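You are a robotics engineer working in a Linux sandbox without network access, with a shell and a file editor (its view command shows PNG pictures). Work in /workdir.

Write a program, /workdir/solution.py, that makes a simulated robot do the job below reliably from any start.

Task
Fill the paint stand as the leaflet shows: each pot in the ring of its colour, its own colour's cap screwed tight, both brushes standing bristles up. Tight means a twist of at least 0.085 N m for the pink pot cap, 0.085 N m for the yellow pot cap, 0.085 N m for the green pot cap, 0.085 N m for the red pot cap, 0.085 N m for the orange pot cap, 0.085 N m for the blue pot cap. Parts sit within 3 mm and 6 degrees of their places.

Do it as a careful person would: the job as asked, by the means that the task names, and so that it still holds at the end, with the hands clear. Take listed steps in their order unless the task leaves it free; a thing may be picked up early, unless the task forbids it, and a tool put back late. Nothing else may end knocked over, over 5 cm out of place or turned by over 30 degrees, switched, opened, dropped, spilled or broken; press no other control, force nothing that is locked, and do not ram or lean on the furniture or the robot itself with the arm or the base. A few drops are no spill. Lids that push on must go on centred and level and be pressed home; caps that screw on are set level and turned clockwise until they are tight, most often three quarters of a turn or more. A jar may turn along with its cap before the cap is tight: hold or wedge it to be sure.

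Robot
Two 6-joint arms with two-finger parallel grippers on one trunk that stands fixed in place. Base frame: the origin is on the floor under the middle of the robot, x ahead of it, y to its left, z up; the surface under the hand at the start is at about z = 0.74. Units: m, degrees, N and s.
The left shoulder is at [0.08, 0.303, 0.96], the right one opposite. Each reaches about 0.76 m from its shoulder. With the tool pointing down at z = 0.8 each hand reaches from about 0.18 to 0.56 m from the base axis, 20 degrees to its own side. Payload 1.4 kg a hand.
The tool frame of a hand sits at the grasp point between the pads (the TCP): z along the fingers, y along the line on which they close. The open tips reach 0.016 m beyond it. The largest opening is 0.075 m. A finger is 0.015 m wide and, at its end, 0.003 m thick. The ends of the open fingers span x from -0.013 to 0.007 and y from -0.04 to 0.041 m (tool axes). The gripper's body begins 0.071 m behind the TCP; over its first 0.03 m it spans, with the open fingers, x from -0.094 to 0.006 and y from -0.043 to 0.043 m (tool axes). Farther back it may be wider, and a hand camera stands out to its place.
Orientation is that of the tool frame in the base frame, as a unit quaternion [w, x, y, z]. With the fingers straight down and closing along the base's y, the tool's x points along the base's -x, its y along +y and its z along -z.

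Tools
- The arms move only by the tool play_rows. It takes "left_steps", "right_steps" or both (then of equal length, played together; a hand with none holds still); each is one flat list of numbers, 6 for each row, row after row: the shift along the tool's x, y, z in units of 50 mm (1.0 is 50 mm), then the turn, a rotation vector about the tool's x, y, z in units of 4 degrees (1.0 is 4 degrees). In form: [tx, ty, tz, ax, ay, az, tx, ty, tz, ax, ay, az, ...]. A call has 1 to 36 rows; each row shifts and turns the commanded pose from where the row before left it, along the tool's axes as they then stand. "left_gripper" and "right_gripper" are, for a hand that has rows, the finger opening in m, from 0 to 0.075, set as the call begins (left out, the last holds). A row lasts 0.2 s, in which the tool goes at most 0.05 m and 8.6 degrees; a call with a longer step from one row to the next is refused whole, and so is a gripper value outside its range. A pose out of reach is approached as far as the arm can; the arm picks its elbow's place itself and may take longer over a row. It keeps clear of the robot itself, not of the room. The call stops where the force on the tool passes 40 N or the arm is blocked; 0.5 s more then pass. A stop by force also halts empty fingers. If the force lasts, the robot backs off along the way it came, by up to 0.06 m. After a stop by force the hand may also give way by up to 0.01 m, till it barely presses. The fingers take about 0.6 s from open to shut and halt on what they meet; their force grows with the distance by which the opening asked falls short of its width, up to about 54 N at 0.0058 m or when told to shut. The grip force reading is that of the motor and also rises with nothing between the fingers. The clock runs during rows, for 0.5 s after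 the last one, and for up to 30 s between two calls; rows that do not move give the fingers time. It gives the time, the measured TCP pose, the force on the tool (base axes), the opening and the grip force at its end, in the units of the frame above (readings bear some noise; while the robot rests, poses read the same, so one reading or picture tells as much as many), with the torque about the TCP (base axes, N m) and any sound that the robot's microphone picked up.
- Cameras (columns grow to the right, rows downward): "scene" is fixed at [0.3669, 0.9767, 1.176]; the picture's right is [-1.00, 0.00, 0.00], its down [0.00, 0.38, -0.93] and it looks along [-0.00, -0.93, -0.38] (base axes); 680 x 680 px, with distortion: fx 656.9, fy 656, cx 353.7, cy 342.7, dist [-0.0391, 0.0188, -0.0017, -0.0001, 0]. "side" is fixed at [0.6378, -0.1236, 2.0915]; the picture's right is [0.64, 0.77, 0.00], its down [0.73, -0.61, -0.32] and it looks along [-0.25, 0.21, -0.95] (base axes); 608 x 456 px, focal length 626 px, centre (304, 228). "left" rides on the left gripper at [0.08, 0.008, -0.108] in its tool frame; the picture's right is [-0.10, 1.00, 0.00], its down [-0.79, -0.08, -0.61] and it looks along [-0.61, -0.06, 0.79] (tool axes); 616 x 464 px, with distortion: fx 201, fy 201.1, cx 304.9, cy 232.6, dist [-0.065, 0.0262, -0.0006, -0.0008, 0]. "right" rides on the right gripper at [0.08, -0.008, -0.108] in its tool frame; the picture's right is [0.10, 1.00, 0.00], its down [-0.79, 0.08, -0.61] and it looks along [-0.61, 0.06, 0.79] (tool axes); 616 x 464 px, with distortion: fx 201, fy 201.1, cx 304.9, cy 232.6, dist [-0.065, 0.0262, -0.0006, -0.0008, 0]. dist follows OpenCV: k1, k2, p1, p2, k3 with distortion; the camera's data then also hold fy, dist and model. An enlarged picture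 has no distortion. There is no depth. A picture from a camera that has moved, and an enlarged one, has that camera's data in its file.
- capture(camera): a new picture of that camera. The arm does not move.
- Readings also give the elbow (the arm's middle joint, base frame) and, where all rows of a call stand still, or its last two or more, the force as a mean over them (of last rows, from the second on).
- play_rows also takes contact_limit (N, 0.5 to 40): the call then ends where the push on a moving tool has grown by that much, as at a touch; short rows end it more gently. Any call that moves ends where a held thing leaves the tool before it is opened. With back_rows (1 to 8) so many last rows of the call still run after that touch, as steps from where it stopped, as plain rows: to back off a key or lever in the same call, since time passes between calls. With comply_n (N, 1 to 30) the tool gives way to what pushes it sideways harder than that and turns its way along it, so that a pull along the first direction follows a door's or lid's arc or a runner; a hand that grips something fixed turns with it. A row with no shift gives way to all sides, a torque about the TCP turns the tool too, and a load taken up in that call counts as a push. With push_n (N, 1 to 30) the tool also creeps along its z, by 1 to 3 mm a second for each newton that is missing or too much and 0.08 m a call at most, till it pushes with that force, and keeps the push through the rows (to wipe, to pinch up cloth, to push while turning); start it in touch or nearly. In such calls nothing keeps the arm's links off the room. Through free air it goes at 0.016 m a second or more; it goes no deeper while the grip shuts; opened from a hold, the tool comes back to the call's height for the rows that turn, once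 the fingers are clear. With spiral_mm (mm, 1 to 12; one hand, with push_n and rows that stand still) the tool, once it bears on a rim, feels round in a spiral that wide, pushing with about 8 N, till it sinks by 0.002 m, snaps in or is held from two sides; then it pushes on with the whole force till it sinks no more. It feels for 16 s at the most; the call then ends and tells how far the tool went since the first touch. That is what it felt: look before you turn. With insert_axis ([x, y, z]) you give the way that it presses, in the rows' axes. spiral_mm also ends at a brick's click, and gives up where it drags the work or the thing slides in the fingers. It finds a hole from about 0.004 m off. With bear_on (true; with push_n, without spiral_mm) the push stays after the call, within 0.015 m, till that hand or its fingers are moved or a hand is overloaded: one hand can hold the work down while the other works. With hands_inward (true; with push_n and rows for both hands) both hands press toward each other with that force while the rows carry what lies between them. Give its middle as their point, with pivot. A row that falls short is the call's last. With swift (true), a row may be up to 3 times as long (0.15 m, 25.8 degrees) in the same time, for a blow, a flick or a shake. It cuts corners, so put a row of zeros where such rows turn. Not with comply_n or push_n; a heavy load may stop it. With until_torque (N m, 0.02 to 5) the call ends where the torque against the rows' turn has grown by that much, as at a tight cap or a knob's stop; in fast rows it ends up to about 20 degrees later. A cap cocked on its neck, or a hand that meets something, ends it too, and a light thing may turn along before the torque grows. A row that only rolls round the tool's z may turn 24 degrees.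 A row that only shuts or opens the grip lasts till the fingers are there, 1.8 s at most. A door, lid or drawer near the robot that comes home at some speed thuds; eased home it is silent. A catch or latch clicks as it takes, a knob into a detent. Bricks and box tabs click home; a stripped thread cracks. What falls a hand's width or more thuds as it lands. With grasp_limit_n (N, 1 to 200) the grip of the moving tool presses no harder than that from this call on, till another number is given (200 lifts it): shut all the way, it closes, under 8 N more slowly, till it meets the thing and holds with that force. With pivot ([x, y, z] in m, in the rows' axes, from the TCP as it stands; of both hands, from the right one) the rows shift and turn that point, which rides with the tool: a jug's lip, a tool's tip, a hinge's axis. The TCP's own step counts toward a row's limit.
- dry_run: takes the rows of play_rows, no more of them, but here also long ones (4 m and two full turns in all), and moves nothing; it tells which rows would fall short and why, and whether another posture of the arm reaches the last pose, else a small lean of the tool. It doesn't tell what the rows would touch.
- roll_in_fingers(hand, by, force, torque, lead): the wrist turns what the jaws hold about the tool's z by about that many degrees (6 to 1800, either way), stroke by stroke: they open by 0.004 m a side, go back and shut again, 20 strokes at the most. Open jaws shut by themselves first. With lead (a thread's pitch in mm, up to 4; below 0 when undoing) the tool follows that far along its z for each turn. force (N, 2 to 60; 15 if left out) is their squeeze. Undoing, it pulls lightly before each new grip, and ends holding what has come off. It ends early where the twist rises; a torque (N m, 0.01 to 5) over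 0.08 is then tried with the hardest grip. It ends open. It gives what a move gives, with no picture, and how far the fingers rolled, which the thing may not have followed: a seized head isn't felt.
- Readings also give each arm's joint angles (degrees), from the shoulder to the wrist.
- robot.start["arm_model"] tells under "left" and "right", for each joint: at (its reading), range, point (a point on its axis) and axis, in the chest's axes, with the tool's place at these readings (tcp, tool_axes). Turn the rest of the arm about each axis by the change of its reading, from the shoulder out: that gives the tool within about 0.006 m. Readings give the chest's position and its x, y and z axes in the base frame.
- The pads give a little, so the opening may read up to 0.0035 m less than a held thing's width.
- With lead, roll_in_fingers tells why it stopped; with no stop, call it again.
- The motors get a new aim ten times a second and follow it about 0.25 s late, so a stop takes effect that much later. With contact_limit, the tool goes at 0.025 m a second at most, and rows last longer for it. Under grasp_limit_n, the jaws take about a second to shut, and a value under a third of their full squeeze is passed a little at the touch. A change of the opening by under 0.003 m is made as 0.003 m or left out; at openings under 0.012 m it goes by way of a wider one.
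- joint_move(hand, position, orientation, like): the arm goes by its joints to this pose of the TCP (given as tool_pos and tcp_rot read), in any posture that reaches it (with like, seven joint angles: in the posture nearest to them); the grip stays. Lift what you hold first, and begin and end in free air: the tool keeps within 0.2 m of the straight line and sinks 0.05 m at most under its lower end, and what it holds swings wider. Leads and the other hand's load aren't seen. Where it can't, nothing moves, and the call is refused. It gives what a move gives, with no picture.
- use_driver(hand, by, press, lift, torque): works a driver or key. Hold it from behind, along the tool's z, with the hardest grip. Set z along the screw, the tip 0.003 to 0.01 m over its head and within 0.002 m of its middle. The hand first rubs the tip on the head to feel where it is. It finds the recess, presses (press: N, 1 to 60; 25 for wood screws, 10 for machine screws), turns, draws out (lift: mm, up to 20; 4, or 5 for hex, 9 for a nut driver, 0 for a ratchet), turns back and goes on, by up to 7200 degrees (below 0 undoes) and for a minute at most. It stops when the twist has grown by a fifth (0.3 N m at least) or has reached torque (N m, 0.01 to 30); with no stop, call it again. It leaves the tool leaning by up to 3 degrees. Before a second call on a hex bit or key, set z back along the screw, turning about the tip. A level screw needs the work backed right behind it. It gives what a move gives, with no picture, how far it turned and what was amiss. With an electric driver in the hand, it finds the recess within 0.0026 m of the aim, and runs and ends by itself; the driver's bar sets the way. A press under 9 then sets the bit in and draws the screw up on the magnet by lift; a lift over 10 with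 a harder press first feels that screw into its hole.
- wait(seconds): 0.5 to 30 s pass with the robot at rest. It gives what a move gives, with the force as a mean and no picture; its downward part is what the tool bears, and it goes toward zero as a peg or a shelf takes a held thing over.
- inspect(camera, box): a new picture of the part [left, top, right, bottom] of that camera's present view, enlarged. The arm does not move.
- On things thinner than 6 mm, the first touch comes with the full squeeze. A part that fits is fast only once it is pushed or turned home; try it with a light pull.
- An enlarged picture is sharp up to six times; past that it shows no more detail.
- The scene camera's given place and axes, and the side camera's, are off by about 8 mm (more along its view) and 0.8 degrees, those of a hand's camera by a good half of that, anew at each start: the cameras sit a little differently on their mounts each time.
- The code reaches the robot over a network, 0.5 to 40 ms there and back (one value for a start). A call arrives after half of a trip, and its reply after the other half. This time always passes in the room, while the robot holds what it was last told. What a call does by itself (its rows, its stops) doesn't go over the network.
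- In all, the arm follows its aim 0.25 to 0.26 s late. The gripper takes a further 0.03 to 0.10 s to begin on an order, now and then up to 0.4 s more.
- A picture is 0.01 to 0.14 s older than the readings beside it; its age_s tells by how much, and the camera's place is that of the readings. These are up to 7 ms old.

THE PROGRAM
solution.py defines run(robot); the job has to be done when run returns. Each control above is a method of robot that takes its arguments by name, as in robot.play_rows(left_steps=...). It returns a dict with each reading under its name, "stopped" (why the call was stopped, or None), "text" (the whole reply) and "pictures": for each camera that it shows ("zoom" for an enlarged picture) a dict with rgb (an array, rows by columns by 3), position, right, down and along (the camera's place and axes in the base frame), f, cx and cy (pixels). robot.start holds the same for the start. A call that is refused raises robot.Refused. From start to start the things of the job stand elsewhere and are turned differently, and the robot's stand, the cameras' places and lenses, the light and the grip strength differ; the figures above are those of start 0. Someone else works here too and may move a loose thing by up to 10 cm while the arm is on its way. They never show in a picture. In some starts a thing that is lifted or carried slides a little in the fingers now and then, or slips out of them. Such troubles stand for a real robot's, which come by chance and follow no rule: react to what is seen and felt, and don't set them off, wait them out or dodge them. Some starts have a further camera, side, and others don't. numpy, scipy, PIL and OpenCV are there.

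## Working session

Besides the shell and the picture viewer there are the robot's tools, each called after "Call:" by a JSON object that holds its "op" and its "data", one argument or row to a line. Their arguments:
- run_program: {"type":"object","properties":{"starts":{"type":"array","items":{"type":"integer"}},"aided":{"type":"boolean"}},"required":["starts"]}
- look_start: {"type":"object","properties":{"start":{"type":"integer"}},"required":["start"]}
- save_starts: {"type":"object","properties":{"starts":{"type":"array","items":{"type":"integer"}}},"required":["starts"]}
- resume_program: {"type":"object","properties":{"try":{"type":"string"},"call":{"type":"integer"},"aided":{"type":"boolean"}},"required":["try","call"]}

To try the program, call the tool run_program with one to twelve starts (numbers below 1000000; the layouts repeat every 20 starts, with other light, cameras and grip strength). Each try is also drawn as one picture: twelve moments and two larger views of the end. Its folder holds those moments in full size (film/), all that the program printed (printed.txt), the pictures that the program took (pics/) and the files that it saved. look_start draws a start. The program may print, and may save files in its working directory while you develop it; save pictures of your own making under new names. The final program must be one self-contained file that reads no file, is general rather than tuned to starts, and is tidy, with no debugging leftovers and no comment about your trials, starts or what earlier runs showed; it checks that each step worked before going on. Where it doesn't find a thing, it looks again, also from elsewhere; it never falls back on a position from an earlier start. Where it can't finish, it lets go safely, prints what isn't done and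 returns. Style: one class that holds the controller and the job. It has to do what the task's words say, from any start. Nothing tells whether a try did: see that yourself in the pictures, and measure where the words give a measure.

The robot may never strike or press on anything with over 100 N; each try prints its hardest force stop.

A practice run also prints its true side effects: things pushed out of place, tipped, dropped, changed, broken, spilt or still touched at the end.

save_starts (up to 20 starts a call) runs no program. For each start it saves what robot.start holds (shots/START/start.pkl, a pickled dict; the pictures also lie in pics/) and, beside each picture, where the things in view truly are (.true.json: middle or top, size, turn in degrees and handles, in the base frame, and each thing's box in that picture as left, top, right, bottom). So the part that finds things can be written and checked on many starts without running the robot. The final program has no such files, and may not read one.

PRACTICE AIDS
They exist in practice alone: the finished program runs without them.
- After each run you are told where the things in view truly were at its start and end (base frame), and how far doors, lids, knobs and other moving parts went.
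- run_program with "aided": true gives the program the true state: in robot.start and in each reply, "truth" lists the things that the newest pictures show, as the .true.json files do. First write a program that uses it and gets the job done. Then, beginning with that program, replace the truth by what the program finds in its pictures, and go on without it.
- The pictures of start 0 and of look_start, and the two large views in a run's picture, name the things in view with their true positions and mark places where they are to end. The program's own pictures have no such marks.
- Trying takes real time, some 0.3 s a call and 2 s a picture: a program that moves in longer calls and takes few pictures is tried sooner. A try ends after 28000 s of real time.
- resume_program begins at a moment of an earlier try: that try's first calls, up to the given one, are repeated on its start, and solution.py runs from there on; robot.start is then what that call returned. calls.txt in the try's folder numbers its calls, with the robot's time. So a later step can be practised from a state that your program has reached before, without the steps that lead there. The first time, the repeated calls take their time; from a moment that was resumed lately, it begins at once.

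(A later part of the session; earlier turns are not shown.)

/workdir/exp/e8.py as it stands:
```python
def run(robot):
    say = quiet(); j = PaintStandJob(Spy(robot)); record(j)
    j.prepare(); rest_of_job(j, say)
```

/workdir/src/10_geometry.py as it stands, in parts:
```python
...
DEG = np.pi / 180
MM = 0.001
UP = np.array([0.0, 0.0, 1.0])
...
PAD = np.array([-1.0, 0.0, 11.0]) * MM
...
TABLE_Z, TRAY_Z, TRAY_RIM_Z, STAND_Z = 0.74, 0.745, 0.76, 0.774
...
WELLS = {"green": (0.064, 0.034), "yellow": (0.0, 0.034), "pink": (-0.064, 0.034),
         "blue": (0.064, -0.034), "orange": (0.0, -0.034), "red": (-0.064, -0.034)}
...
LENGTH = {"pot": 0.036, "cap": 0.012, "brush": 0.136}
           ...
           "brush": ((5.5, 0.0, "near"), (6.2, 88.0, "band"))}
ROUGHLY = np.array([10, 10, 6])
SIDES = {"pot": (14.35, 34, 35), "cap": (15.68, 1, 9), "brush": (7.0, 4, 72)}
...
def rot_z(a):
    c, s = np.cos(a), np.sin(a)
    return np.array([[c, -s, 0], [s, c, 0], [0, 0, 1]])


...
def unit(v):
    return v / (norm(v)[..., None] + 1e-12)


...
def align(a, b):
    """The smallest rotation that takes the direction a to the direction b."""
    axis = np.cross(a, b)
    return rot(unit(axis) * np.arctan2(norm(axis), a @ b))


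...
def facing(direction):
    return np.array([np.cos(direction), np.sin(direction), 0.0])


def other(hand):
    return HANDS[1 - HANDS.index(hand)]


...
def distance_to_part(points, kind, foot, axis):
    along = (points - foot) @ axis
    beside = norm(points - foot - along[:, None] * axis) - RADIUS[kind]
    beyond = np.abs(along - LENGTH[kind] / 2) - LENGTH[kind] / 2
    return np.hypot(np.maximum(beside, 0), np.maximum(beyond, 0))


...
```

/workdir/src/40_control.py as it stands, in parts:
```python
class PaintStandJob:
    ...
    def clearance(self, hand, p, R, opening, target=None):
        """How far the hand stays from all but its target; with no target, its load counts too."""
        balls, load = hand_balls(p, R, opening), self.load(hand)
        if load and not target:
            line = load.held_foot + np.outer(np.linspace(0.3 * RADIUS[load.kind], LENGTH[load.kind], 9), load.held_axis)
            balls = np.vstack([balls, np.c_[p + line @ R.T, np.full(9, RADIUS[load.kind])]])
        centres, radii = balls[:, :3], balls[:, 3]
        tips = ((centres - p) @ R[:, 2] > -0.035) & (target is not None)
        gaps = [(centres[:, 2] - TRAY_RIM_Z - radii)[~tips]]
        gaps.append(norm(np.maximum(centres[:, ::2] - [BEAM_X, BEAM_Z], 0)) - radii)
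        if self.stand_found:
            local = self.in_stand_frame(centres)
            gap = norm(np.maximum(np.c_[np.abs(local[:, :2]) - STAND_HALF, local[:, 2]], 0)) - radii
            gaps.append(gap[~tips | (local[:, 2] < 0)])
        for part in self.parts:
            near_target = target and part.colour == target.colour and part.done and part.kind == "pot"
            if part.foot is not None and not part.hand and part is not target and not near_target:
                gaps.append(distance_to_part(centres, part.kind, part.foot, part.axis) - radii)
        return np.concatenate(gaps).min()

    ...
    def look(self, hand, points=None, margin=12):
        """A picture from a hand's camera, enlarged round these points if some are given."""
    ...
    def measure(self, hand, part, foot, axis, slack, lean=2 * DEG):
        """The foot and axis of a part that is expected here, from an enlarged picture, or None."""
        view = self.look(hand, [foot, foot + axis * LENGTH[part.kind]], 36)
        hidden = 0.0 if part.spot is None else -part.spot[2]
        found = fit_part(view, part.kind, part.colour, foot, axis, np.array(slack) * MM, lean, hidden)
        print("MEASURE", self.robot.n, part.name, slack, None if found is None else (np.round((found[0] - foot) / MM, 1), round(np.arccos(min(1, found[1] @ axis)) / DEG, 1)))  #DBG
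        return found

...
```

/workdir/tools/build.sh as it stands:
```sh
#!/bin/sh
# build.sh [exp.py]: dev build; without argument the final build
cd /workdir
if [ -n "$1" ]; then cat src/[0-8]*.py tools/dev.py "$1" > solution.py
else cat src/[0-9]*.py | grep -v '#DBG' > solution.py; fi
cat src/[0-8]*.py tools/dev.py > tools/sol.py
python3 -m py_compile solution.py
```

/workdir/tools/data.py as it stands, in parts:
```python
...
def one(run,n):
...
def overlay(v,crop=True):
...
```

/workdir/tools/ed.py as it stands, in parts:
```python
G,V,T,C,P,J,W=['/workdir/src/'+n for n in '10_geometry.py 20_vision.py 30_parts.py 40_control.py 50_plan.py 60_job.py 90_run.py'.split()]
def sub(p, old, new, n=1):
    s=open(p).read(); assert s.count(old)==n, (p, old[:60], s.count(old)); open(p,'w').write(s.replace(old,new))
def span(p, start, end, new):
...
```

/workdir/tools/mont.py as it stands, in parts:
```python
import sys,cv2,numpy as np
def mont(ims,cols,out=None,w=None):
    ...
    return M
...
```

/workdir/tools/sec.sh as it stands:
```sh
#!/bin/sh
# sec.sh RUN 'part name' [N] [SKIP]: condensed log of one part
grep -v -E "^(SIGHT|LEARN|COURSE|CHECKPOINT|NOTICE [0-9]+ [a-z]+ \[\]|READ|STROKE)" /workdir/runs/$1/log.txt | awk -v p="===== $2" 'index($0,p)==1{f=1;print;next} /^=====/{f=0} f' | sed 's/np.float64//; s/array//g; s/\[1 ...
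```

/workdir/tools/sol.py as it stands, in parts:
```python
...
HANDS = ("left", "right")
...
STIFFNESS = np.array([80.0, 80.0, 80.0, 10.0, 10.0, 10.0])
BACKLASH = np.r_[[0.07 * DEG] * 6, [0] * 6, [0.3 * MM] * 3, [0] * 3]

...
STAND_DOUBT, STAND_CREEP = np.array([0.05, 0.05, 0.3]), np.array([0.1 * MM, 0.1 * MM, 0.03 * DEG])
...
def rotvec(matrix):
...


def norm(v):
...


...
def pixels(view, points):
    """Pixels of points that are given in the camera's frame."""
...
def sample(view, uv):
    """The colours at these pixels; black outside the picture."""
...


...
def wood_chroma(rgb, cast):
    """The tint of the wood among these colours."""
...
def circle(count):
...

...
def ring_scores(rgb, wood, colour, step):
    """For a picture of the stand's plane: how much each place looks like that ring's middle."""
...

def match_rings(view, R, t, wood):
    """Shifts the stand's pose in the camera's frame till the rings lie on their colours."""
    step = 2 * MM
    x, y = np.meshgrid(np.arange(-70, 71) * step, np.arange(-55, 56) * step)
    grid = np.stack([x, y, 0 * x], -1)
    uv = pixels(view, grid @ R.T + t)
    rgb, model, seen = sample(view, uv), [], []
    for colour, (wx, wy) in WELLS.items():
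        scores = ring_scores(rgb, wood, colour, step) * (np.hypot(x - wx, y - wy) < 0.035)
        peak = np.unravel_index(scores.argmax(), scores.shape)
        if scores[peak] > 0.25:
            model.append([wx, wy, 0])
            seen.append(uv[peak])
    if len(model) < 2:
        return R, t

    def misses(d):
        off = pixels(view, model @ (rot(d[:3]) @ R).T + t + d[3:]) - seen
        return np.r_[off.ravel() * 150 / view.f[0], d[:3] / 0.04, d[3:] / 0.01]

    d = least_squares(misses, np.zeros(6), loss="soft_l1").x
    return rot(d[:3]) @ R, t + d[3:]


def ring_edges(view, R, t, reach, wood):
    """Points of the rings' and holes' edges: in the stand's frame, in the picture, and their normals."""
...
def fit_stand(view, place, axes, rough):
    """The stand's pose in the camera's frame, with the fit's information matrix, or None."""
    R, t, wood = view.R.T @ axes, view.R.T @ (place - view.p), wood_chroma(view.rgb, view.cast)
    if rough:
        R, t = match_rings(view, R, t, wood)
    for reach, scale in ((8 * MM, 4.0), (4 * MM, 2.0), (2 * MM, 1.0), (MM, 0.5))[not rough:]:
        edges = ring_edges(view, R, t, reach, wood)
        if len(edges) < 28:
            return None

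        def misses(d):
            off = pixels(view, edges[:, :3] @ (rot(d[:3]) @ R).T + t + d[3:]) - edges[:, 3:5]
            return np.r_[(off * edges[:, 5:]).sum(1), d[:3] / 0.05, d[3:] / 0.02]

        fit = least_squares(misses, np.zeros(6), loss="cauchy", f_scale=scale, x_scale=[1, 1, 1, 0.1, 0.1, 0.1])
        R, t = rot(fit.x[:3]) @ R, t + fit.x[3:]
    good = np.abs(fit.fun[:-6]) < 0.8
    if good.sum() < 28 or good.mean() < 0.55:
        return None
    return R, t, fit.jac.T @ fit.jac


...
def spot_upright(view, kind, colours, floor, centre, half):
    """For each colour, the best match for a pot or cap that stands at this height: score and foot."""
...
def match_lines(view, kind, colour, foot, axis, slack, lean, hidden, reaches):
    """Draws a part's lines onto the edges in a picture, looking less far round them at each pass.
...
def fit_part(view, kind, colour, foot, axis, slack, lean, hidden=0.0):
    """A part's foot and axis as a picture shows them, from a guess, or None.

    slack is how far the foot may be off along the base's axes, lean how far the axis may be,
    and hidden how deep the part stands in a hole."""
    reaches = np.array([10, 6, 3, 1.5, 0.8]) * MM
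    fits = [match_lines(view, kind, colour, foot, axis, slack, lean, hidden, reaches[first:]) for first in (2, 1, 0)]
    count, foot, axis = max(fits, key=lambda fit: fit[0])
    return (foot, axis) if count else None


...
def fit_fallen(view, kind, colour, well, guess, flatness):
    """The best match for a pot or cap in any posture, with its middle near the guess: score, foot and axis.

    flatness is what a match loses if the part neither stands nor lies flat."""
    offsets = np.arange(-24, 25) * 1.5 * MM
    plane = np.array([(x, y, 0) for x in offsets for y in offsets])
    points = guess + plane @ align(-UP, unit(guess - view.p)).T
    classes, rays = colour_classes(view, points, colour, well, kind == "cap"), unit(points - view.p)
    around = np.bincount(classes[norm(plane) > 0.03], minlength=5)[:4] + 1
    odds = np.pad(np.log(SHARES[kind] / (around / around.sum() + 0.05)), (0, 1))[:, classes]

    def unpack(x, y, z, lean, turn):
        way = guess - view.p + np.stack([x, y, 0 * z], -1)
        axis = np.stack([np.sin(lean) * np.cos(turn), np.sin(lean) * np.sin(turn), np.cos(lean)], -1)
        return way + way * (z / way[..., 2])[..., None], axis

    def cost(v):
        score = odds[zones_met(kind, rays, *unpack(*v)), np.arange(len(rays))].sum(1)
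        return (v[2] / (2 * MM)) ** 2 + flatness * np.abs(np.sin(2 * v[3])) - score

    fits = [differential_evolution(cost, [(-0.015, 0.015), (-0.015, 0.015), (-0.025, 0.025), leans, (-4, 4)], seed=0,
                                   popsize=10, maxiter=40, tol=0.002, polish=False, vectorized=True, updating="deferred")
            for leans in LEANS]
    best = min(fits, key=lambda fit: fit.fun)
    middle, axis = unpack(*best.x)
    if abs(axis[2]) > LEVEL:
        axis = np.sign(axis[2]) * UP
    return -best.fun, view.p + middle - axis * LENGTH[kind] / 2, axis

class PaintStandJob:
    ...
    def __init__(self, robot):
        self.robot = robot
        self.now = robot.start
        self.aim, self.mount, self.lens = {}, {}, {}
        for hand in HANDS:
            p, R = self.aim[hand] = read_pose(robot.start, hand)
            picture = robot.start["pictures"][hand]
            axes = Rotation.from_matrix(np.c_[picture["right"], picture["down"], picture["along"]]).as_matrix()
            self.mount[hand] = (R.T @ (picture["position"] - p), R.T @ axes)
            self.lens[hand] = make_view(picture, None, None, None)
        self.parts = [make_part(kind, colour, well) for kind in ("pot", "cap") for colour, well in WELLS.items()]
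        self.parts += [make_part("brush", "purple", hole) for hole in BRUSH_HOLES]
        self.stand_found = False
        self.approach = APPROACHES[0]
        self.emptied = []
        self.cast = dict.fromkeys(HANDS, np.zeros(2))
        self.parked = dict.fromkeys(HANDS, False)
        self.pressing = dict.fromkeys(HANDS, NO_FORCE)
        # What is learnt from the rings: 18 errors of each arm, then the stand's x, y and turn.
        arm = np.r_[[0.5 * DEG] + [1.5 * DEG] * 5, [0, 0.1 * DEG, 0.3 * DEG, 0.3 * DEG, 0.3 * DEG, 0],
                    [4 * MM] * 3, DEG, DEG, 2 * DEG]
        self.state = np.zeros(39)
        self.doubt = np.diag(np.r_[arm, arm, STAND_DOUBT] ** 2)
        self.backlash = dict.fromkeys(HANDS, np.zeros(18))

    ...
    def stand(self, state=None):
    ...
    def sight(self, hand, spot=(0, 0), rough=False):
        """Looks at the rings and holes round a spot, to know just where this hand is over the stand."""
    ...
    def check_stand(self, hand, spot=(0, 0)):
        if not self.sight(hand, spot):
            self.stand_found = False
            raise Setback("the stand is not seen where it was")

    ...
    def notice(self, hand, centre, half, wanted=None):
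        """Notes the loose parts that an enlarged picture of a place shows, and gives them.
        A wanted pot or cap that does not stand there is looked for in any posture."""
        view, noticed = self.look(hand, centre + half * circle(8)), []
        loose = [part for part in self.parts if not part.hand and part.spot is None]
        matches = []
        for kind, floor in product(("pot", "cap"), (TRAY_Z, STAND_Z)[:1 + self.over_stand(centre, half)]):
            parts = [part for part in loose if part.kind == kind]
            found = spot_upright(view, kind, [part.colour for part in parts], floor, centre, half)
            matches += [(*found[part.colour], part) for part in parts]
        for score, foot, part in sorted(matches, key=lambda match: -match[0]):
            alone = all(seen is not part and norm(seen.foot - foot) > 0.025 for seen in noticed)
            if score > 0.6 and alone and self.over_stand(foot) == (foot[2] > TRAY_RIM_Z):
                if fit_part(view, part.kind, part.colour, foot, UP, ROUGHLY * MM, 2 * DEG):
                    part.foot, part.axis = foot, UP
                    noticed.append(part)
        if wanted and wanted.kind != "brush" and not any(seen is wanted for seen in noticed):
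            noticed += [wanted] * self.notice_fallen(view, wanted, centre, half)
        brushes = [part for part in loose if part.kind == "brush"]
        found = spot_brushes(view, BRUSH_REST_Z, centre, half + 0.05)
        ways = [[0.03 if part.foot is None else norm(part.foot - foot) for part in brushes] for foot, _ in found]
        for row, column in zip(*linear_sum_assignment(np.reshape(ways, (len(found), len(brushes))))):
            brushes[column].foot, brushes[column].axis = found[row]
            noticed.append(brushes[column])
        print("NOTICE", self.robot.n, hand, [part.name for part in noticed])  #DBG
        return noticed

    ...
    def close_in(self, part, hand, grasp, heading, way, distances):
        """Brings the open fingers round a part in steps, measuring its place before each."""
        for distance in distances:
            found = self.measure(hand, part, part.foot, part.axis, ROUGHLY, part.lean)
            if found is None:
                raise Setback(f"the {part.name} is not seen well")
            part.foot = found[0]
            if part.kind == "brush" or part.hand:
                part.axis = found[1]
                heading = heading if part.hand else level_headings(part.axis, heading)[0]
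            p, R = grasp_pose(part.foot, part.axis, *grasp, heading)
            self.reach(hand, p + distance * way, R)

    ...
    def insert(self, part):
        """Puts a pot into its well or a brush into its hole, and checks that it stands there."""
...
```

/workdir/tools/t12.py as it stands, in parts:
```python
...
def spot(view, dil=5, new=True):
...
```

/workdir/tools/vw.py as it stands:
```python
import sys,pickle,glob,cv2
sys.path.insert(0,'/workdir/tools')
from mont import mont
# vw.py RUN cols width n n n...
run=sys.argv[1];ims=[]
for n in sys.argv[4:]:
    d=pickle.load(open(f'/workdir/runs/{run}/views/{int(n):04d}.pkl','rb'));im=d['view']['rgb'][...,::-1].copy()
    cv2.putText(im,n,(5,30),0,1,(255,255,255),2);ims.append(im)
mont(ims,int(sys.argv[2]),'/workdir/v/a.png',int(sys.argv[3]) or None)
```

View /workdir/v/b.png

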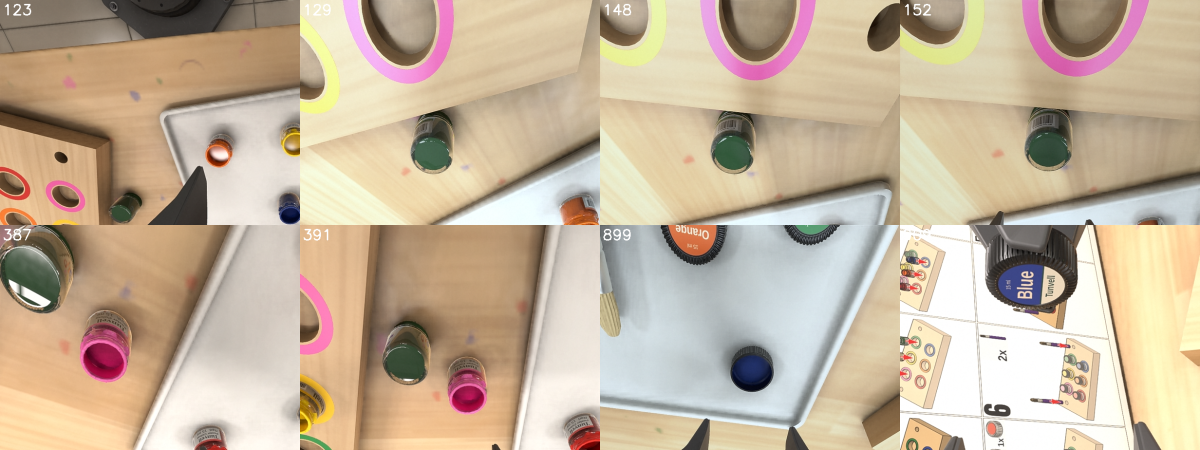

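View /workdir/v/a.png

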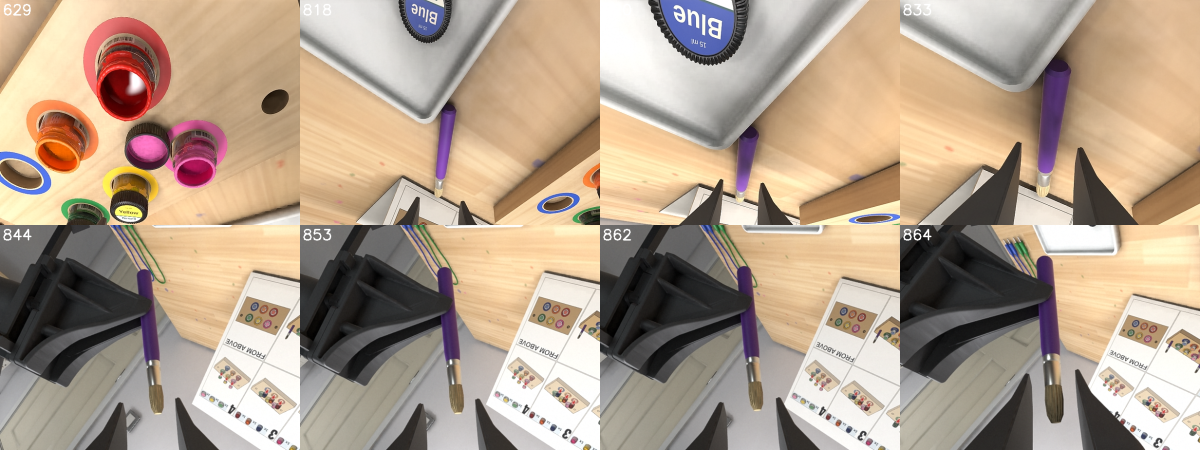

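```bash
cd /workdir
cat tools/data.py; for f in runs/03[7-9]*/log.txt runs/04[0-3]*/log.txt runs/04[78]*/log.txt runs/052*/log.txt; do awk -v f=$(echo $f | cut -d/ -f2) '/^MEET/{m=1;mm=$0;next} m&&/^MEASURE.*10 10/{print f, $0; m=0}' $f; done | sed 's/np.float64//; s/array//g; s/\[10 10  6\]//; s/MEASURE//; s/  */ /g' | grep -v 052 | cut -c1-90 | head -40
```

```text
import sys,glob; sys.path.insert(0,'/workdir/tools')
from sol import *
from mont import mont
def views(run):
    out=[]
    for f in sorted(glob.glob(f'/workdir/runs/{run}/views/*.pkl')):
        d=pickle.load(open(f,'rb')); d['n']=int(f[-8:-4]); d['run']=run; d['v']=SimpleNamespace(**d['view']); d['v'].rgb=d['v'].rgb.astype('f4'); out.append(d)
    return out
def one(run,n):
    d=pickle.load(open(f'/workdir/runs/{run}/views/{n:04d}.pkl','rb')); d['n']=n; d['run']=run; d['v']=SimpleNamespace(**d['view']); d['v'].rgb=d['v'].rgb.astype('f4'); return d
RUNS=['029_start1','030_start8','030_start9','030_start13','030_start16','030_start22']
def bgr(v): return np.clip(v.rgb,0,255).astype('u1')[...,::-1].copy()
def tfoot(d,kind,colour):
    return np.array(d['truth'][colour+(' paint pot' if kind=='pot' else ' pot cap')]['centre'])-UP*LENGTH[kind]/2
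def load_run(r):
    V=views(r)
    if V[0]['view'].get('cast') is None:
        W={h:wood_chroma([d for d in V if d['hand']==h and d['tag']=='survey'][0]['v'])-WOOD for h in HANDS}
        for d in V: d['v'].cast=W[d['hand']]
    return V
def overlay(v,crop=True):
    im=(255*(bgr(v)/255)**.7).astype('u1')
    if hasattr(v,'dbgs'):
        rows,uv,n,off,sh,good,seen,m=max(v.dbgs,key=lambda d:d[5].sum())
        for u,nn,o,g in zip(uv,n,off,good):
            if np.isnan(o): cv2.circle(im,tuple(int(round(x)) for x in u),2,(255,0,0),-1)
            else: cv2.circle(im,tuple(int(round(x)) for x in u+o*nn),2,(0,255,0) if g else (0,0,255),-1)
        if crop:
            c=(uv.min(0)+uv.max(0))/2; h=np.ptp(uv,axis=0).max()/2+20
            im=cv2.warpAffine(im,np.array([[150/h,0,150-c[0]*150/h],[0,150/h,150-c[1]*150/h]]),(300,300))
    return im
041_start10 833 purple brush (([ 2. , -12.4, -6.7]), (2.4))
041_start10 879 purple brush (([ 1.2, -5.7, -6.2]), (0.6))
043_start102 612 purple brush (([-1.9, -0.4, 1.3]), (3.2))
043_start102 653 purple brush (([ 0.2, -2.9, 0.9]), (2.8))
043_start104 629 purple brush (([ 1.7, -1.1, 3.5]), (1.1))
043_start104 672 purple brush (([ 2.3, 2.6, -4.4]), (0.5))
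043_start104 683 purple brush (([ 4.1, -1.6, -1.6]), (3.5))
043_start104 694 purple brush (([ 3.5, -3.1, -1.6]), (4.3))
043_start105 867 purple brush (([ 1.5, -8.5, 1.8]), (2.1))
043_start105 903 purple brush (([ 0.2, -2. , 3.5]), (2.3))
043_start105 916 purple brush (([ 0.6, -1.2, -2. ]), (1.4))
047_start139 90 green pot (([1.6, 0.8, 2.4]), (0.3))
048_start126 293 yellow cap (([ 4.8, -1.8, 6.6]), (2.2))awk: fatal: cannot open file `runs/03[7-9]*/log.txt' for reading: No such file or directory
```

```bash
cd /workdir && tools/build.sh exp/e8.py && cat > tools/t21.py <<'E'
from data import *
r='052_start227'
for n in (383,387,391,395,399,403):
    d=one(r,n); v=d['v']; c=np.array([.464,.136,.745])
    f=spot_upright(v,'pot',['pink','green'],TRAY_Z,c,.075)
    print(n,np.round(v.p,3),{k:(round(s,2),np.round(x,3), (lambda z: z and np.round(z[0],3))(fit_part(v,'pot',k,x,UP,ROUGHLY*MM,2*DEG))) for k,(s,x) in f.items()}, d['stand'][0], d['truth']['paint stand']['centre'])
E
cd tools && python3 t21.py
```

```text
383 [0.385 0.312 1.029] {'pink': (np.float64(0.97), array([0.46 , 0.155, 0.745]), array([0.464, 0.149, 0.74 ])), 'green': (np.float64(0.79), array([0.434, 0.116, 0.745]), None)} [ 0.4486 -0.0261  0.774 ] [0.451, -0.024, 0.757]
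387 [0.361 0.11  0.93 ] {'pink': (np.float64(0.98), array([0.449, 0.12 , 0.745]), array([0.454, 0.12 , 0.736])), 'green': (np.float64(0.53), array([0.422, 0.082, 0.745]), None)} [ 0.4486 -0.0261  0.774 ] [0.451, -0.024, 0.757]
391 [0.34  0.12  0.932] {'pink': (np.float64(0.99), array([0.449, 0.131, 0.745]), array([0.458, 0.132, 0.737])), 'green': (np.float64(0.64), array([0.422, 0.09 , 0.745]), array([0.429, 0.089, 0.74 ]))} [ 0.4486 -0.0261  0.774 ] [0.451, -0.024, 0.757]
395 [0.355 0.077 0.931] {'pink': (np.float64(0.98), array([0.447, 0.114, 0.745]), array([0.455, 0.117, 0.735])), 'green': (np.float64(0.56), array([0.439, 0.074, 0.745]), None)} [ 0.4486 -0.0261  0.774 ] [0.451, -0.024, 0.757]
399 [0.346 0.152 0.933] {'pink': (np.float64(0.99), array([0.458, 0.14 , 0.745]), array([0.466, 0.14 , 0.738])), 'green': (np.float64(0.53), array([0.449, 0.096, 0.745]), None)} [ 0.4486 -0.0261  0.774 ] [0.451, -0.024, 0.757]
403 [0.364 0.084 0.931] {'pink': (np.float64(0.98), array([0.449, 0.114, 0.745]), array([0.456, 0.116, 0.736])), 'green': (np.float64(0.51), array([0.418, 0.094, 0.745]), None)} [ 0.4486 -0.0261  0.774 ] [0.451, -0.024, 0.757]
```

```bash
cd /workdir && grep -E "LEARN|TIPS|STAND|Setback: the stand|unseen" runs/052_start227/log.txt | sed 's/  */ /g' | cut -c1-130 | head -48
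```

```text
TIPS left [-1.1586 3.8147 3.9827 -0.2301] [-0.09 -0.19 -0.01 -0.2 0.05 0.06 -0.06 -0. -0. 0.02 0.02 0.05 0.03 -0.01 0.05 0.16]
TIPS right [-7.9524 -1.9149 4.1313 -0.4968] [-0.06 -0.17 0.05 -0.01 -0.04 -0.07 -0.01 0.09 0.03 -0.01 0.03 0.12 0. 0.02]
STAND left 4.4103813 [ 0.4075 -0.035 5.7945]
SIGHT 24 LEARN left 1 [-1.27 -0.42 0.46] [ 1.2 -0.2 -1.9] 0.6 [ 0.4153 -0.0377 332.4426]
SIGHT 27 unseen
unseen COURSE 29 0.1 0.0
SIGHT 30 unseen
unseen COURSE 32 0.1 0.0
SIGHT 33 LEARN left 1 [-25.68 -1.36 -8.56] [-7.5 8.1 1.3] 106.1 [ 0.4177 -0.0475 332.6953]
SIGHT 36 unseen
unseen COURSE 38 0.1 0.0
SIGHT 39 LEARN left 1 [ 0.75 -1.18 -0.29] [-18.3 -20.6 -17.7] 97.5 [ 0.4374 -0.0366 337.5863]
SIGHT 44 LEARN right 1 [ 0.73 -2.77 -0.15] [ -7.5 -14.6 -14.9] 6.3 [ 0.4419 -0.0322 338.2401]
SIGHT 47 LEARN right 1 [ 0.61 0.03 -0.51] [2. 1.1 1.2] 5.3 [ 0.4446 -0.0299 338.5691]
SIGHT 50 LEARN right 1 [-0. -0.15 -0.14] [-1.9 -1.1 0.2] 2.3 [ 0.4453 -0.0293 338.7207]
SIGHT 53 LEARN right 1 [ 0.02 0.11 -0.29] [ 0.6 0.5 -0. ] 5.0 [ 0.4462 -0.0286 338.9614]
SIGHT 56 LEARN right 1 [-0.15 -0.27 0.2 ] [-1.7 0.1 -0. ] 7.1 [ 0.4461 -0.0288 339.004 ]
SIGHT 296 unseen LEARN left 1 [ 2.55 -0.25 -0.34] [-14.5 -0.5 -6.3] 272.4 [ 0.4493 -0.02 339.5107]
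Setback: the stand is not seen where it was
STAND right 3.9891584 [ 0.4375 -0.035 5.9341]
SIGHT 302 LEARN right 1 [-0.75 0.8 -0.49] [-6. -0.3 -7.1] 12.6 [ 0.4445 -0.0264 339.535 ]
SIGHT 305 LEARN right 1 [-0.1 -0.01 -0.08] [ 2.3 -0.1 -1.5] 4.5 [ 0.4474 -0.0264 339.4177]
SIGHT 308 LEARN right 1 [ 0.23 0.22 -0.07] [1.6 0. 0.8] 5.2 [ 0.4483 -0.0265 339.3662]
SIGHT 311 LEARN right 1 [ 0. -0.03 -0.02] [-1.1 -0.8 0. ] 1.9 [ 0.4482 -0.0264 339.3693]
SIGHT 314 LEARN right 1 [-0. 0.18 -0.13] [ 1.3 -0.2 0. ] 4.3 [ 0.4486 -0.0265 339.3364]
SIGHT 317 LEARN right 1 [ 0.06 -0.32 0.12] [-1.8 -0.8 -0.6] 7.1 [ 0.4479 -0.0266 339.3454]
SIGHT 322 LEARN left 0 [0.45 0.31 0.94] [ 2. 2.5 -3.5] 38.2 [ 0.4481 -0.0264 339.3371]
SIGHT 325 LEARN left 0 [-0.04 0.22 0.46] [ 2. 1.9 -2.1] 29.1 [ 0.4483 -0.026 339.3277]
SIGHT 331 LEARN left 0 [-0.1 0.19 0.46] [ 0.9 1.4 -1.1] 16.6 [ 0.4486 -0.0261 339.2932]
SIGHT 607 unseen LEARN left 1 [ 2.68 -0.56 -0.89] [-18.7 1.1 -5.7] 468.6 [ 0.4503 -0.0259 339.3612]
Setback: the stand is not seen where it was
STAND right 3.6767943 [ 0.445 -0.0275 5.9341]
SIGHT 613 LEARN right 1 [-0.22 0.58 -0.39] [-0.2 -1. -1.9] 4.9 [ 0.4478 -0.0262 339.4596]
SIGHT 616 LEARN right 1 [-0.07 0.07 -0.19] [ 0.7 0.3 -0.8] 3.4 [ 0.4486 -0.0262 339.3343]
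SIGHT 619 LEARN right 1 [ 0.26 0.17 -0.02] [ 1.1 -0.3 0.3] 3.7 [ 0.449 -0.0263 339.2857]
SIGHT 622 LEARN right 1 [-0.02 -0.06 -0.09] [-1.4 -0.8 0.1] 3.0 [ 0.449 -0.0262 339.2842]
SIGHT 625 LEARN right 1 [ 0.02 0.13 -0.16] [ 0.5 -0.3 -0.1] 3.2 [ 0.4492 -0.0262 339.2527]
SIGHT 628 LEARN right 1 [ 0.1 -0.34 0.06] [-1.8 -0.9 -0.7] 7.3 [ 0.4488 -0.0262 339.2566]
SIGHT 633 LEARN left 0 [ 1.2 -0.46 0.21] [-7.4 0.5 -4.7] 103.8 [ 0.4495 -0.0257 339.2613]
SIGHT 636 LEARN left 0 [ 0.81 -0.58 0.29] [-6.2 1.3 -3.5] 88.9 [ 0.4499 -0.0253 339.304 ]
SIGHT 642 LEARN left 0 [ 0.61 -0.24 0.24] [-3.3 0.1 -2. ] 28.7 [ 0.4501 -0.025 339.3248]
SIGHT 730 LEARN right 0 [ 0.04 0.02 -0.04] [0.1 0.4 0.5] 1.4 [ 0.45 -0.0251 339.3059]
SIGHT 733 LEARN right 0 [ 0.03 -0.06 -0.28] [ 0.8 -0.7 -0.1] 5.1 [ 0.45 -0.0252 339.2817]
SIGHT 736 LEARN right 0 [ 0.08 -0.11 -0.15] [ 0.1 -0.1 -0.4] 1.2 [ 0.45 -0.0252 339.2661]
SIGHT 739 LEARN right 0 [ 0.17 -0.12 -0.09] [-0.4 -1. 0.6] 2.7 [ 0.4499 -0.0252 339.2615]
SIGHT 744 LEARN right 0 [ 0.05 -0.13 -0.04] [-0.6 -0.1 0.4] 1.3 [ 0.4499 -0.0252 339.2644]
SIGHT 783 unseen LEARN left 1 [ 1.27 -0.03 -0.72] [-12.3 -5.2 -1.2] 280.8 [ 0.453 -0.0278 338.6238]
Setback: the stand is not seen where it was
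```

```bash
cd /workdir; python3 tools/vw.py 052_start227 4 300 23 24 27 30 33 36 39 44
```

```text
(no output)
```

View /workdir/v/a.png

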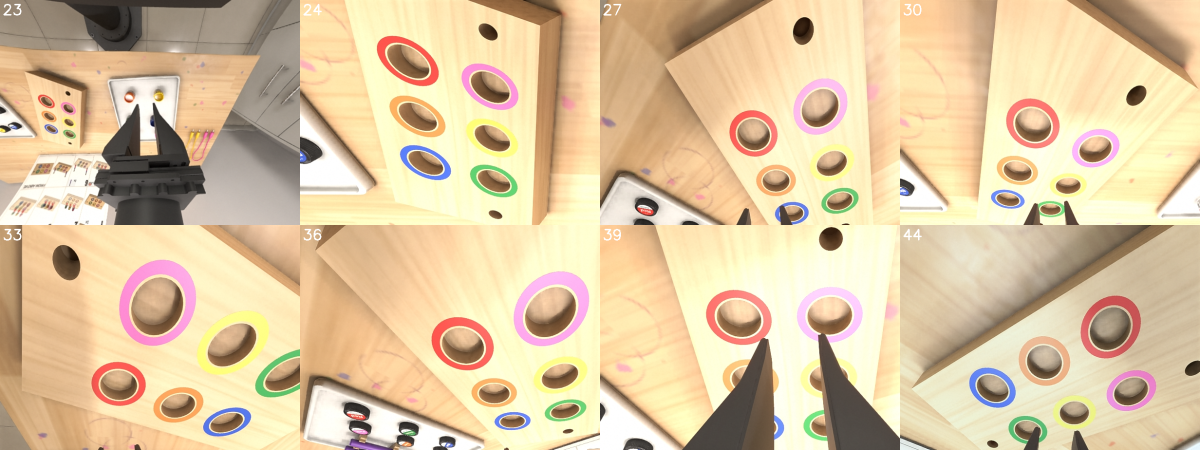

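```bash
cd /workdir && cat > tools/t22.py <<'E'
from data import *
r=sys.argv[1]; ims=[]
for n in map(int,sys.argv[2:]):
    d=one(r,n); v=d['v']; place,axes=d['stand']
    R,t,wood=v.R.T@axes, v.R.T@(place-v.p), wood_chroma(v.rgb,v.cast)
    step=2*MM; x,y=np.meshgrid(np.arange(-70,71)*step,np.arange(-55,56)*step); grid=np.stack([x,y,0*x],-1)
    uv=pixels(v,grid@R.T+t); rgb=sample(v,uv); out={}
    for colour,(wx,wy) in WELLS.items():
        s=ring_scores(rgb,wood,colour,step); pk=np.unravel_index(s.argmax(),s.shape); out[colour[:3]]=(round(float(s[pk]),2),int((x[pk]-wx)/MM),int((y[pk]-wy)/MM))
    R2,t2=match_rings(v,R,t,wood); f=fit_stand(v,place,axes,True)
    print(n,'cast',v.cast.round(2),'wood',wood.round(2),out,[len(ring_edges(v,R2,t2,k*MM,wood)) for k in (8,4)],f and np.round((f[1]-t)/MM))
    ims.append(cv2.resize(rgb.astype('u1')[...,::-1],None,fx=2,fy=2))
mont(ims,4,'/workdir/v/a.png',None)
E
cd tools && python3 t22.py 052_start227 24 27 30 33 36 39 44 47
```

```text
24 cast [0. 0.] wood [ 0.1  -0.26] {'gre': (0.87, -2, 2), 'yel': (0.77, 0, 0), 'pin': (0.85, 2, -2), 'blu': (0.82, -2, 2), 'ora': (0.73, 0, 0), 'red': (0.87, 2, -2)} [672, 672] [-1.  0.  2.]
27 cast [0.01 0.  ] wood [ 0.19 -0.26] {'gre': (0.85, 50, 30), 'yel': (0.0, -140, -144), 'pin': (0.14, 44, -42), 'blu': (0.69, 48, 28), 'ora': (0.04, -70, 76), 'red': (0.85, 44, 26)} [13, 4] None
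30 cast [0.01 0.  ] wood [ 0.12 -0.23] {'gre': (0.69, 41, 34), 'yel': (0.09, 38, 32), 'pin': (0.68, 38, 32), 'blu': (0.82, 38, 30), 'ora': (0.14, -34, 94), 'red': (0.86, 36, 28)} [46, 24] None
33 cast [0.01 0.  ] wood [ 0.19 -0.26] {'gre': (0.55, 54, 19), 'yel': (0.0, -140, -144), 'pin': (0.84, 46, 19), 'blu': (0.72, 54, 18), 'ora': (0.71, 50, 18), 'red': (0.86, 46, 20)} [65, 28] [ 7. -8. -2.]
36 cast [0.01 0.01] wood [ 0.19 -0.26] {'gre': (0.66, 41, 30), 'yel': (0.0, -140, -144), 'pin': (0.29, 32, 25), 'blu': (0.77, 38, 30), 'ora': (0.12, 32, 28), 'red': (0.79, 30, 28)} [48, 31] None
39 cast [0.01 0.01] wood [ 0.15 -0.27] {'gre': (0.44, 25, 18), 'yel': (0.0, -108, -10), 'pin': (0.37, 24, -50), 'blu': (0.24, 25, 18), 'ora': (0.07, -98, 64), 'red': (0.83, 24, 18)} [229, 229] [19. 18. 18.]
44 cast [0. 0.] wood [ 0.09 -0.17] {'gre': (0.79, 2, 25), 'yel': (0.81, 2, 24), 'pin': (0.92, 2, 22), 'blu': (0.87, 4, 24), 'ora': (0.04, 120, 70), 'red': (0.89, 4, 20)} [555, 552] [ 7. 14. 15.]
47 cast [-0.03  0.04] wood [ 0.09 -0.18] {'gre': (0.94, 2, -2), 'yel': (0.81, 2, 0), 'pin': (0.96, 2, 0), 'blu': (0.89, 2, -2), 'ora': (0.16, 2, -2), 'red': (0.93, 2, 0)} [597, 597] [-2. -1. -1.]
```

```bash
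cd /workdir/tools && cp sol.py /tmp/sol_old.py && cat > /tmp/p1.py <<'E'
import sys; sys.path.insert(0,'/workdir/tools')
from ed import *
span(V,'def match_rings','    if len(model) < 2:','''def match_rings(view, R, t, wood):
    """Shifts the stand's pose in the camera's frame till the rings lie on their colours."""
    step = 2 * MM
    x, y = np.meshgrid(np.arange(-100, 101) * step, np.arange(-85, 86) * step)
    uv = pixels(view, np.stack([x, y, 0 * x], -1) @ R.T + t)
    rgb, model, seen = sample(view, uv), [], []
    scores = {colour: ring_scores(rgb, wood, colour, step) for colour in WELLS}
    together = sum(np.roll(cv2.dilate(scores[colour], np.ones((9, 9))), [-round(v / step) for v in well], (1, 0))
                   for colour, well in WELLS.items())
    common = (cv2.GaussianBlur(together, (0, 0), 2) * (1 - np.hypot(x, y) / 0.25) * (np.hypot(x, y) < 0.1)).argmax()
    for colour, (wx, wy) in WELLS.items():
        near = scores[colour] * (np.hypot(x - wx - x.flat[common], y - wy - y.flat[common]) < 0.025)
        peak = np.unravel_index(near.argmax(), near.shape)
        if near[peak] > 0.25:
            model.append([wx, wy, 0])
            seen.append(uv[peak])
''')
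sub(V,'''    if good.sum() < 28 or good.mean() < 0.55:''','''    if good.sum() < 28 or good.mean() < 0.55 or norm(rotvec(view.R @ R @ axes.T)) > 15 * DEG:''')
sub(G,'''BACKLASH = np.r_''','''ARM_DOUBT = np.r_[np.array([0.5, 1.5, 1.5, 1.5, 1.5, 1.5, 0, 0.1, 0.3, 0.3, 0.3, 0]) * DEG, [4 * MM] * 3, DEG, DEG, 2 * DEG]
BACKLASH = np.r_''')
span(C,'        arm = np.r_[[0.5','        self.state = np.zeros(39)','')
sub(C,'np.r_[arm, arm, STAND_DOUBT]','np.r_[ARM_DOUBT, ARM_DOUBT, STAND_DOUBT]')
sub(C,'''        if not self.sight(hand, spot):
            self.stand_found = False
''','''        """Sights the stand. If that fails, its place is given up, and the arm's errors are in doubt again."""
        if not self.sight(hand, spot):
            self.stand_found = False
            self.doubt = self.doubt + np.diag(np.r_[np.kron(np.equal(HANDS, hand), ARM_DOUBT / 3), 0, 0, 0] ** 2)
''')
E
python3 /tmp/p1.py; cat ed.py; cd .. && tools/build.sh exp/e8.py && sed -n '/def match_rings/,/^def ring_edges/p' src/20_vision.py | tail -18; python3 -c "
import numpy as np; print(np.__version__, np.equal(('left','right'),'left'))"
```

```text
G,V,T,C,P,J,W=['/workdir/src/'+n for n in '10_geometry.py 20_vision.py 30_parts.py 40_control.py 50_plan.py 60_job.py 90_run.py'.split()]
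def sub(p, old, new, n=1):
    s=open(p).read(); assert s.count(old)==n, (p, old[:60], s.count(old)); open(p,'w').write(s.replace(old,new))
def span(p, start, end, new):
    s=open(p).read(); a=s.index(start); b=s.index(end,a) if end else len(s); open(p,'w').write(s[:a]+new+s[b:])
    for colour, (wx, wy) in WELLS.items():
        near = scores[colour] * (np.hypot(x - wx - x.flat[common], y - wy - y.flat[common]) < 0.025)
        peak = np.unravel_index(near.argmax(), near.shape)
        if near[peak] > 0.25:
            model.append([wx, wy, 0])
            seen.append(uv[peak])
    if len(model) < 2:
        return R, t

    def misses(d):
        off = pixels(view, model @ (rot(d[:3]) @ R).T + t + d[3:]) - seen
        return np.r_[off.ravel() * 150 / view.f[0], d[:3] / 0.04, d[3:] / 0.01]

    d = least_squares(misses, np.zeros(6), loss="soft_l1").x
    return rot(d[:3]) @ R, t + d[3:]


def ring_edges(view, R, t, reach, wood):
2.3.5 [ True False]
```

```bash
cd /workdir/tools && python3 - <<'E'
from ed import *
sub(C,'''            self.doubt = self.doubt + np.diag(np.r_[np.kron(np.equal(HANDS, hand), ARM_DOUBT / 3), 0, 0, 0] ** 2)
''','''            arm = slice(18 * HANDS.index(hand), 18 * HANDS.index(hand) + 18)
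            self.doubt[arm, arm] += np.diag((ARM_DOUBT / 3) ** 2)
''')
E
cd .. && tools/build.sh exp/e8.py && cd tools && cat > t23.py <<'E'
from data import *
sys.path.insert(0,'/tmp'); import sol_old as O
rng=np.random.default_rng(0); res={}
for r in sorted(glob.glob('/workdir/runs/04[1-5]*')+glob.glob('/workdir/runs/052*')):
    r=r.split('/')[-1]; fs=sorted(glob.glob(f'/workdir/runs/{r}/views/*.pkl'))
    pick=[f for f in fs if int(f[-8:-4])<45]+list(rng.choice(fs,min(25,len(fs)),replace=False)) if fs else []
    for f in pick:
        d=one(r,int(f[-8:-4]))
        if d['by']!='sight': continue
        v=d['v']; place,axes=d['stand']; early=d['n']<62
        a=O.fit_stand(v,place,axes,True); b=fit_stand(v,place,axes,True)
        k=('early' if early else 'late',a is not None,b is not None, a is not None and b is not None and norm(a[1]-b[1])<MM)
        res[k]=res.get(k,0)+1
        if not k[3]: print(r,d['n'],k,a and np.round((a[1]-v.R.T@(place-v.p))/MM),b and np.round((b[1]-v.R.T@(place-v.p))/MM))
        if k[3]:
            sh=facing(rng.uniform(0,7))*.06; c=fit_stand(v,place+sh,axes@rot_z(rng.normal()*3*DEG),True)
            k=('shifted',k[0],c is not None, c is not None and norm(c[1]-b[1])<1.5*MM); res[k]=res.get(k,0)+1
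for k in sorted(res,key=str): print(k,res[k])
E
time python3 t23.py
```

```text
043_start105 282 ('late', False, True, False) None [-1.  2. -0.]
044_start107 23 ('early', False, True, False) None [38. 21. 20.]
044_start107 25 ('early', False, True, False) None [10. 23. 34.]
044_start107 27 ('early', False, True, False) None [50.  4. -3.]
044_start107 29 ('early', False, True, False) None [40. 12. 27.]
044_start107 31 ('early', False, True, False) None [18. 28. 20.]
044_start107 27 ('early', False, True, False) None [50.  4. -3.]
044_start107 29 ('early', False, True, False) None [40. 12. 27.]
044_start107 25 ('early', False, True, False) None [10. 23. 34.]
044_start107 23 ('early', False, True, False) None [38. 21. 20.]
044_start107 31 ('early', False, True, False) None [18. 28. 20.]
045_start127 23 ('early', False, True, False) None [38. 20. 19.]
045_start127 25 ('early', False, True, False) None [11. 22. 33.]
045_start127 27 ('early', False, True, False) None [49.  4. -4.]
045_start127 29 ('early', False, True, False) None [40. 12. 25.]
045_start127 25 ('early', False, True, False) None [11. 22. 33.]
052_start227 27 ('early', False, True, False) None [41. 21. 20.]
052_start227 30 ('early', False, True, False) None [12. 23. 36.]
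052_start227 33 ('early', True, True, np.False_) [ 7. -8. -2.] [51.  2. -4.]
052_start227 36 ('early', False, True, False) None [38.  3. 21.]
052_start227 27 ('early', False, True, False) None [41. 21. 20.]
('early', False, True, False) 19
('early', True, True, np.False_) 1
('early', True, True, np.True_) 278
('late', False, True, False) 1
('late', True, True, np.True_) 91
('shifted', 'early', True, np.True_) 278
('shifted', 'late', False, False) 3
('shifted', 'late', True, np.True_) 88
real	2m45.339s
user	2m41.912s
sys	0m0.722s
```

```bash
cd /workdir/tools && python3 - <<'E'
from ed import *
sub(G,'ROUGHLY = np.array([10, 10, 6])','ROUGHLY, WIDELY = (10, 10, 6), (20, 20, 20)')
sub(P,'ROUGHLY * MM','np.array(ROUGHLY) * MM')
span(T,'''    fits = [match_lines(''','    count, foot, axis = max','''    starts = [(foot, reaches[first:]) for first in (2, 1, 0)]
    if slack[0] > reaches[0]:
        shifts = np.vstack([0.7 * circle(6), 1.4 * circle(12)]) * slack[0] @ align(UP, unit(foot - view.p)).T
        starts += [(foot + shift, reaches) for shift in shifts]
    fits = [match_lines(view, kind, colour, start, axis, slack, lean, hidden, passes) for start, passes in starts]
''')
sub(T,'and hidden how deep the part stands in a hole.','and hidden how much of it a hole or another hand covers.')
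span(C,'''        view = self.look(hand, [foot, foot + axis * LENGTH[part.kind]], 36)''','        found = fit_part(view','''        view = self.look(hand, [foot, foot + axis * LENGTH[part.kind]], 70 if slack == WIDELY else 36)
        hidden = 0.02 * (part.kind == "pot" and part.hand == other(hand)) if part.spot is None else -part.spot[2]
''')
sub(J,'''        for distance in distances:
            found = self.measure(hand, part, part.foot, part.axis, ROUGHLY, part.lean)
''','''        for distance, slack in zip(distances, (WIDELY if part.hand or part.kind == "brush" else ROUGHLY, ROUGHLY)):
            found = self.measure(hand, part, part.foot, part.axis, slack, part.lean)
''')
sub(C,'''            near_target = target and part.colour == target.colour and part.done and part.kind == "pot"
            if part.foot is not None and not part.hand and part is not target and not near_target:
                gaps.append(distance_to_part(centres, part.kind, part.foot, part.axis) - radii)
''','''            if part.foot is not None and not part.hand and part is not target:
                if not (target and target.kind == "cap" and norm((p + R @ PAD - part.foot)[:2]) < 0.012):
                    gaps.append(distance_to_part(centres, part.kind, part.foot, part.axis) - radii)
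''')
sub(T,'(-0.025, 0.025), leans','(-0.004, 0.025), leans')
E
cd .. && tools/build.sh exp/e8.py && cd tools && cat > t24.py <<'E'
from data import *
ims=[]
for r,ns in (('052_start226',(254,297,299,319,321,844,853,862,818,831)),('052_start227',(909,917))):
  for n in ns:
    d=one(r,n); v=d['v']; k,c,foot,axis,slack,lean,hid=d['args']; t=time.time()
    f=fit_part(v,k,c,foot,axis,np.array(WIDELY)*MM,lean,.02*(k=='pot'))
    print(r,n,k,round(lean/DEG),f and (np.round((f[0]+f[1]*LENGTH[k]*.7-foot-axis*LENGTH[k]*.7)/MM,1),round(np.arccos(min(1,f[1]@axis))/DEG,1)),round(time.time()-t,1))
    ims.append(overlay(v))
mont(ims,6,'/workdir/v/a.png',200)
E
python3 t24.py
```

```text
052_start226 254 pot 12 (array([ 2.6, -0.6,  5.9]), np.float64(0.6)) 0.5
052_start226 297 pot 12 (array([1.4, 1.4, 7.9]), np.float64(1.4)) 0.5
052_start226 299 pot 12 (array([-2.2, -9.7, 18.3]), np.float64(16.6)) 0.6
052_start226 319 pot 12 (array([1.5, 0.1, 2.3]), np.float64(15.0)) 0.5
052_start226 321 pot 12 (array([ 3.7,  2.4, 13.2]), np.float64(11.0)) 0.5
052_start226 844 brush 12 (array([19.4, -1.4, 10.1]), np.float64(3.3)) 0.9
052_start226 853 brush 12 (array([ 21.5, -18.5,  -3.7]), np.float64(9.7)) 1.0
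052_start226 862 brush 12 (array([ 19.9, -19.5,  -5. ]), np.float64(8.7)) 1.1
052_start226 818 brush 12 (array([ 11.3,   8.3, -30.6]), np.float64(9.5)) 0.7
052_start226 831 brush 12 (array([ 10.5,   6.3, -14.8]), np.float64(7.2)) 0.7
052_start227 909 cap 12 (array([-10.4, -13.3,  20.4]), np.float64(3.6)) 1.8
052_start227 917 cap 12 (array([-12.2, -11.7,  20.3]), np.float64(3.3)) 1.9
```

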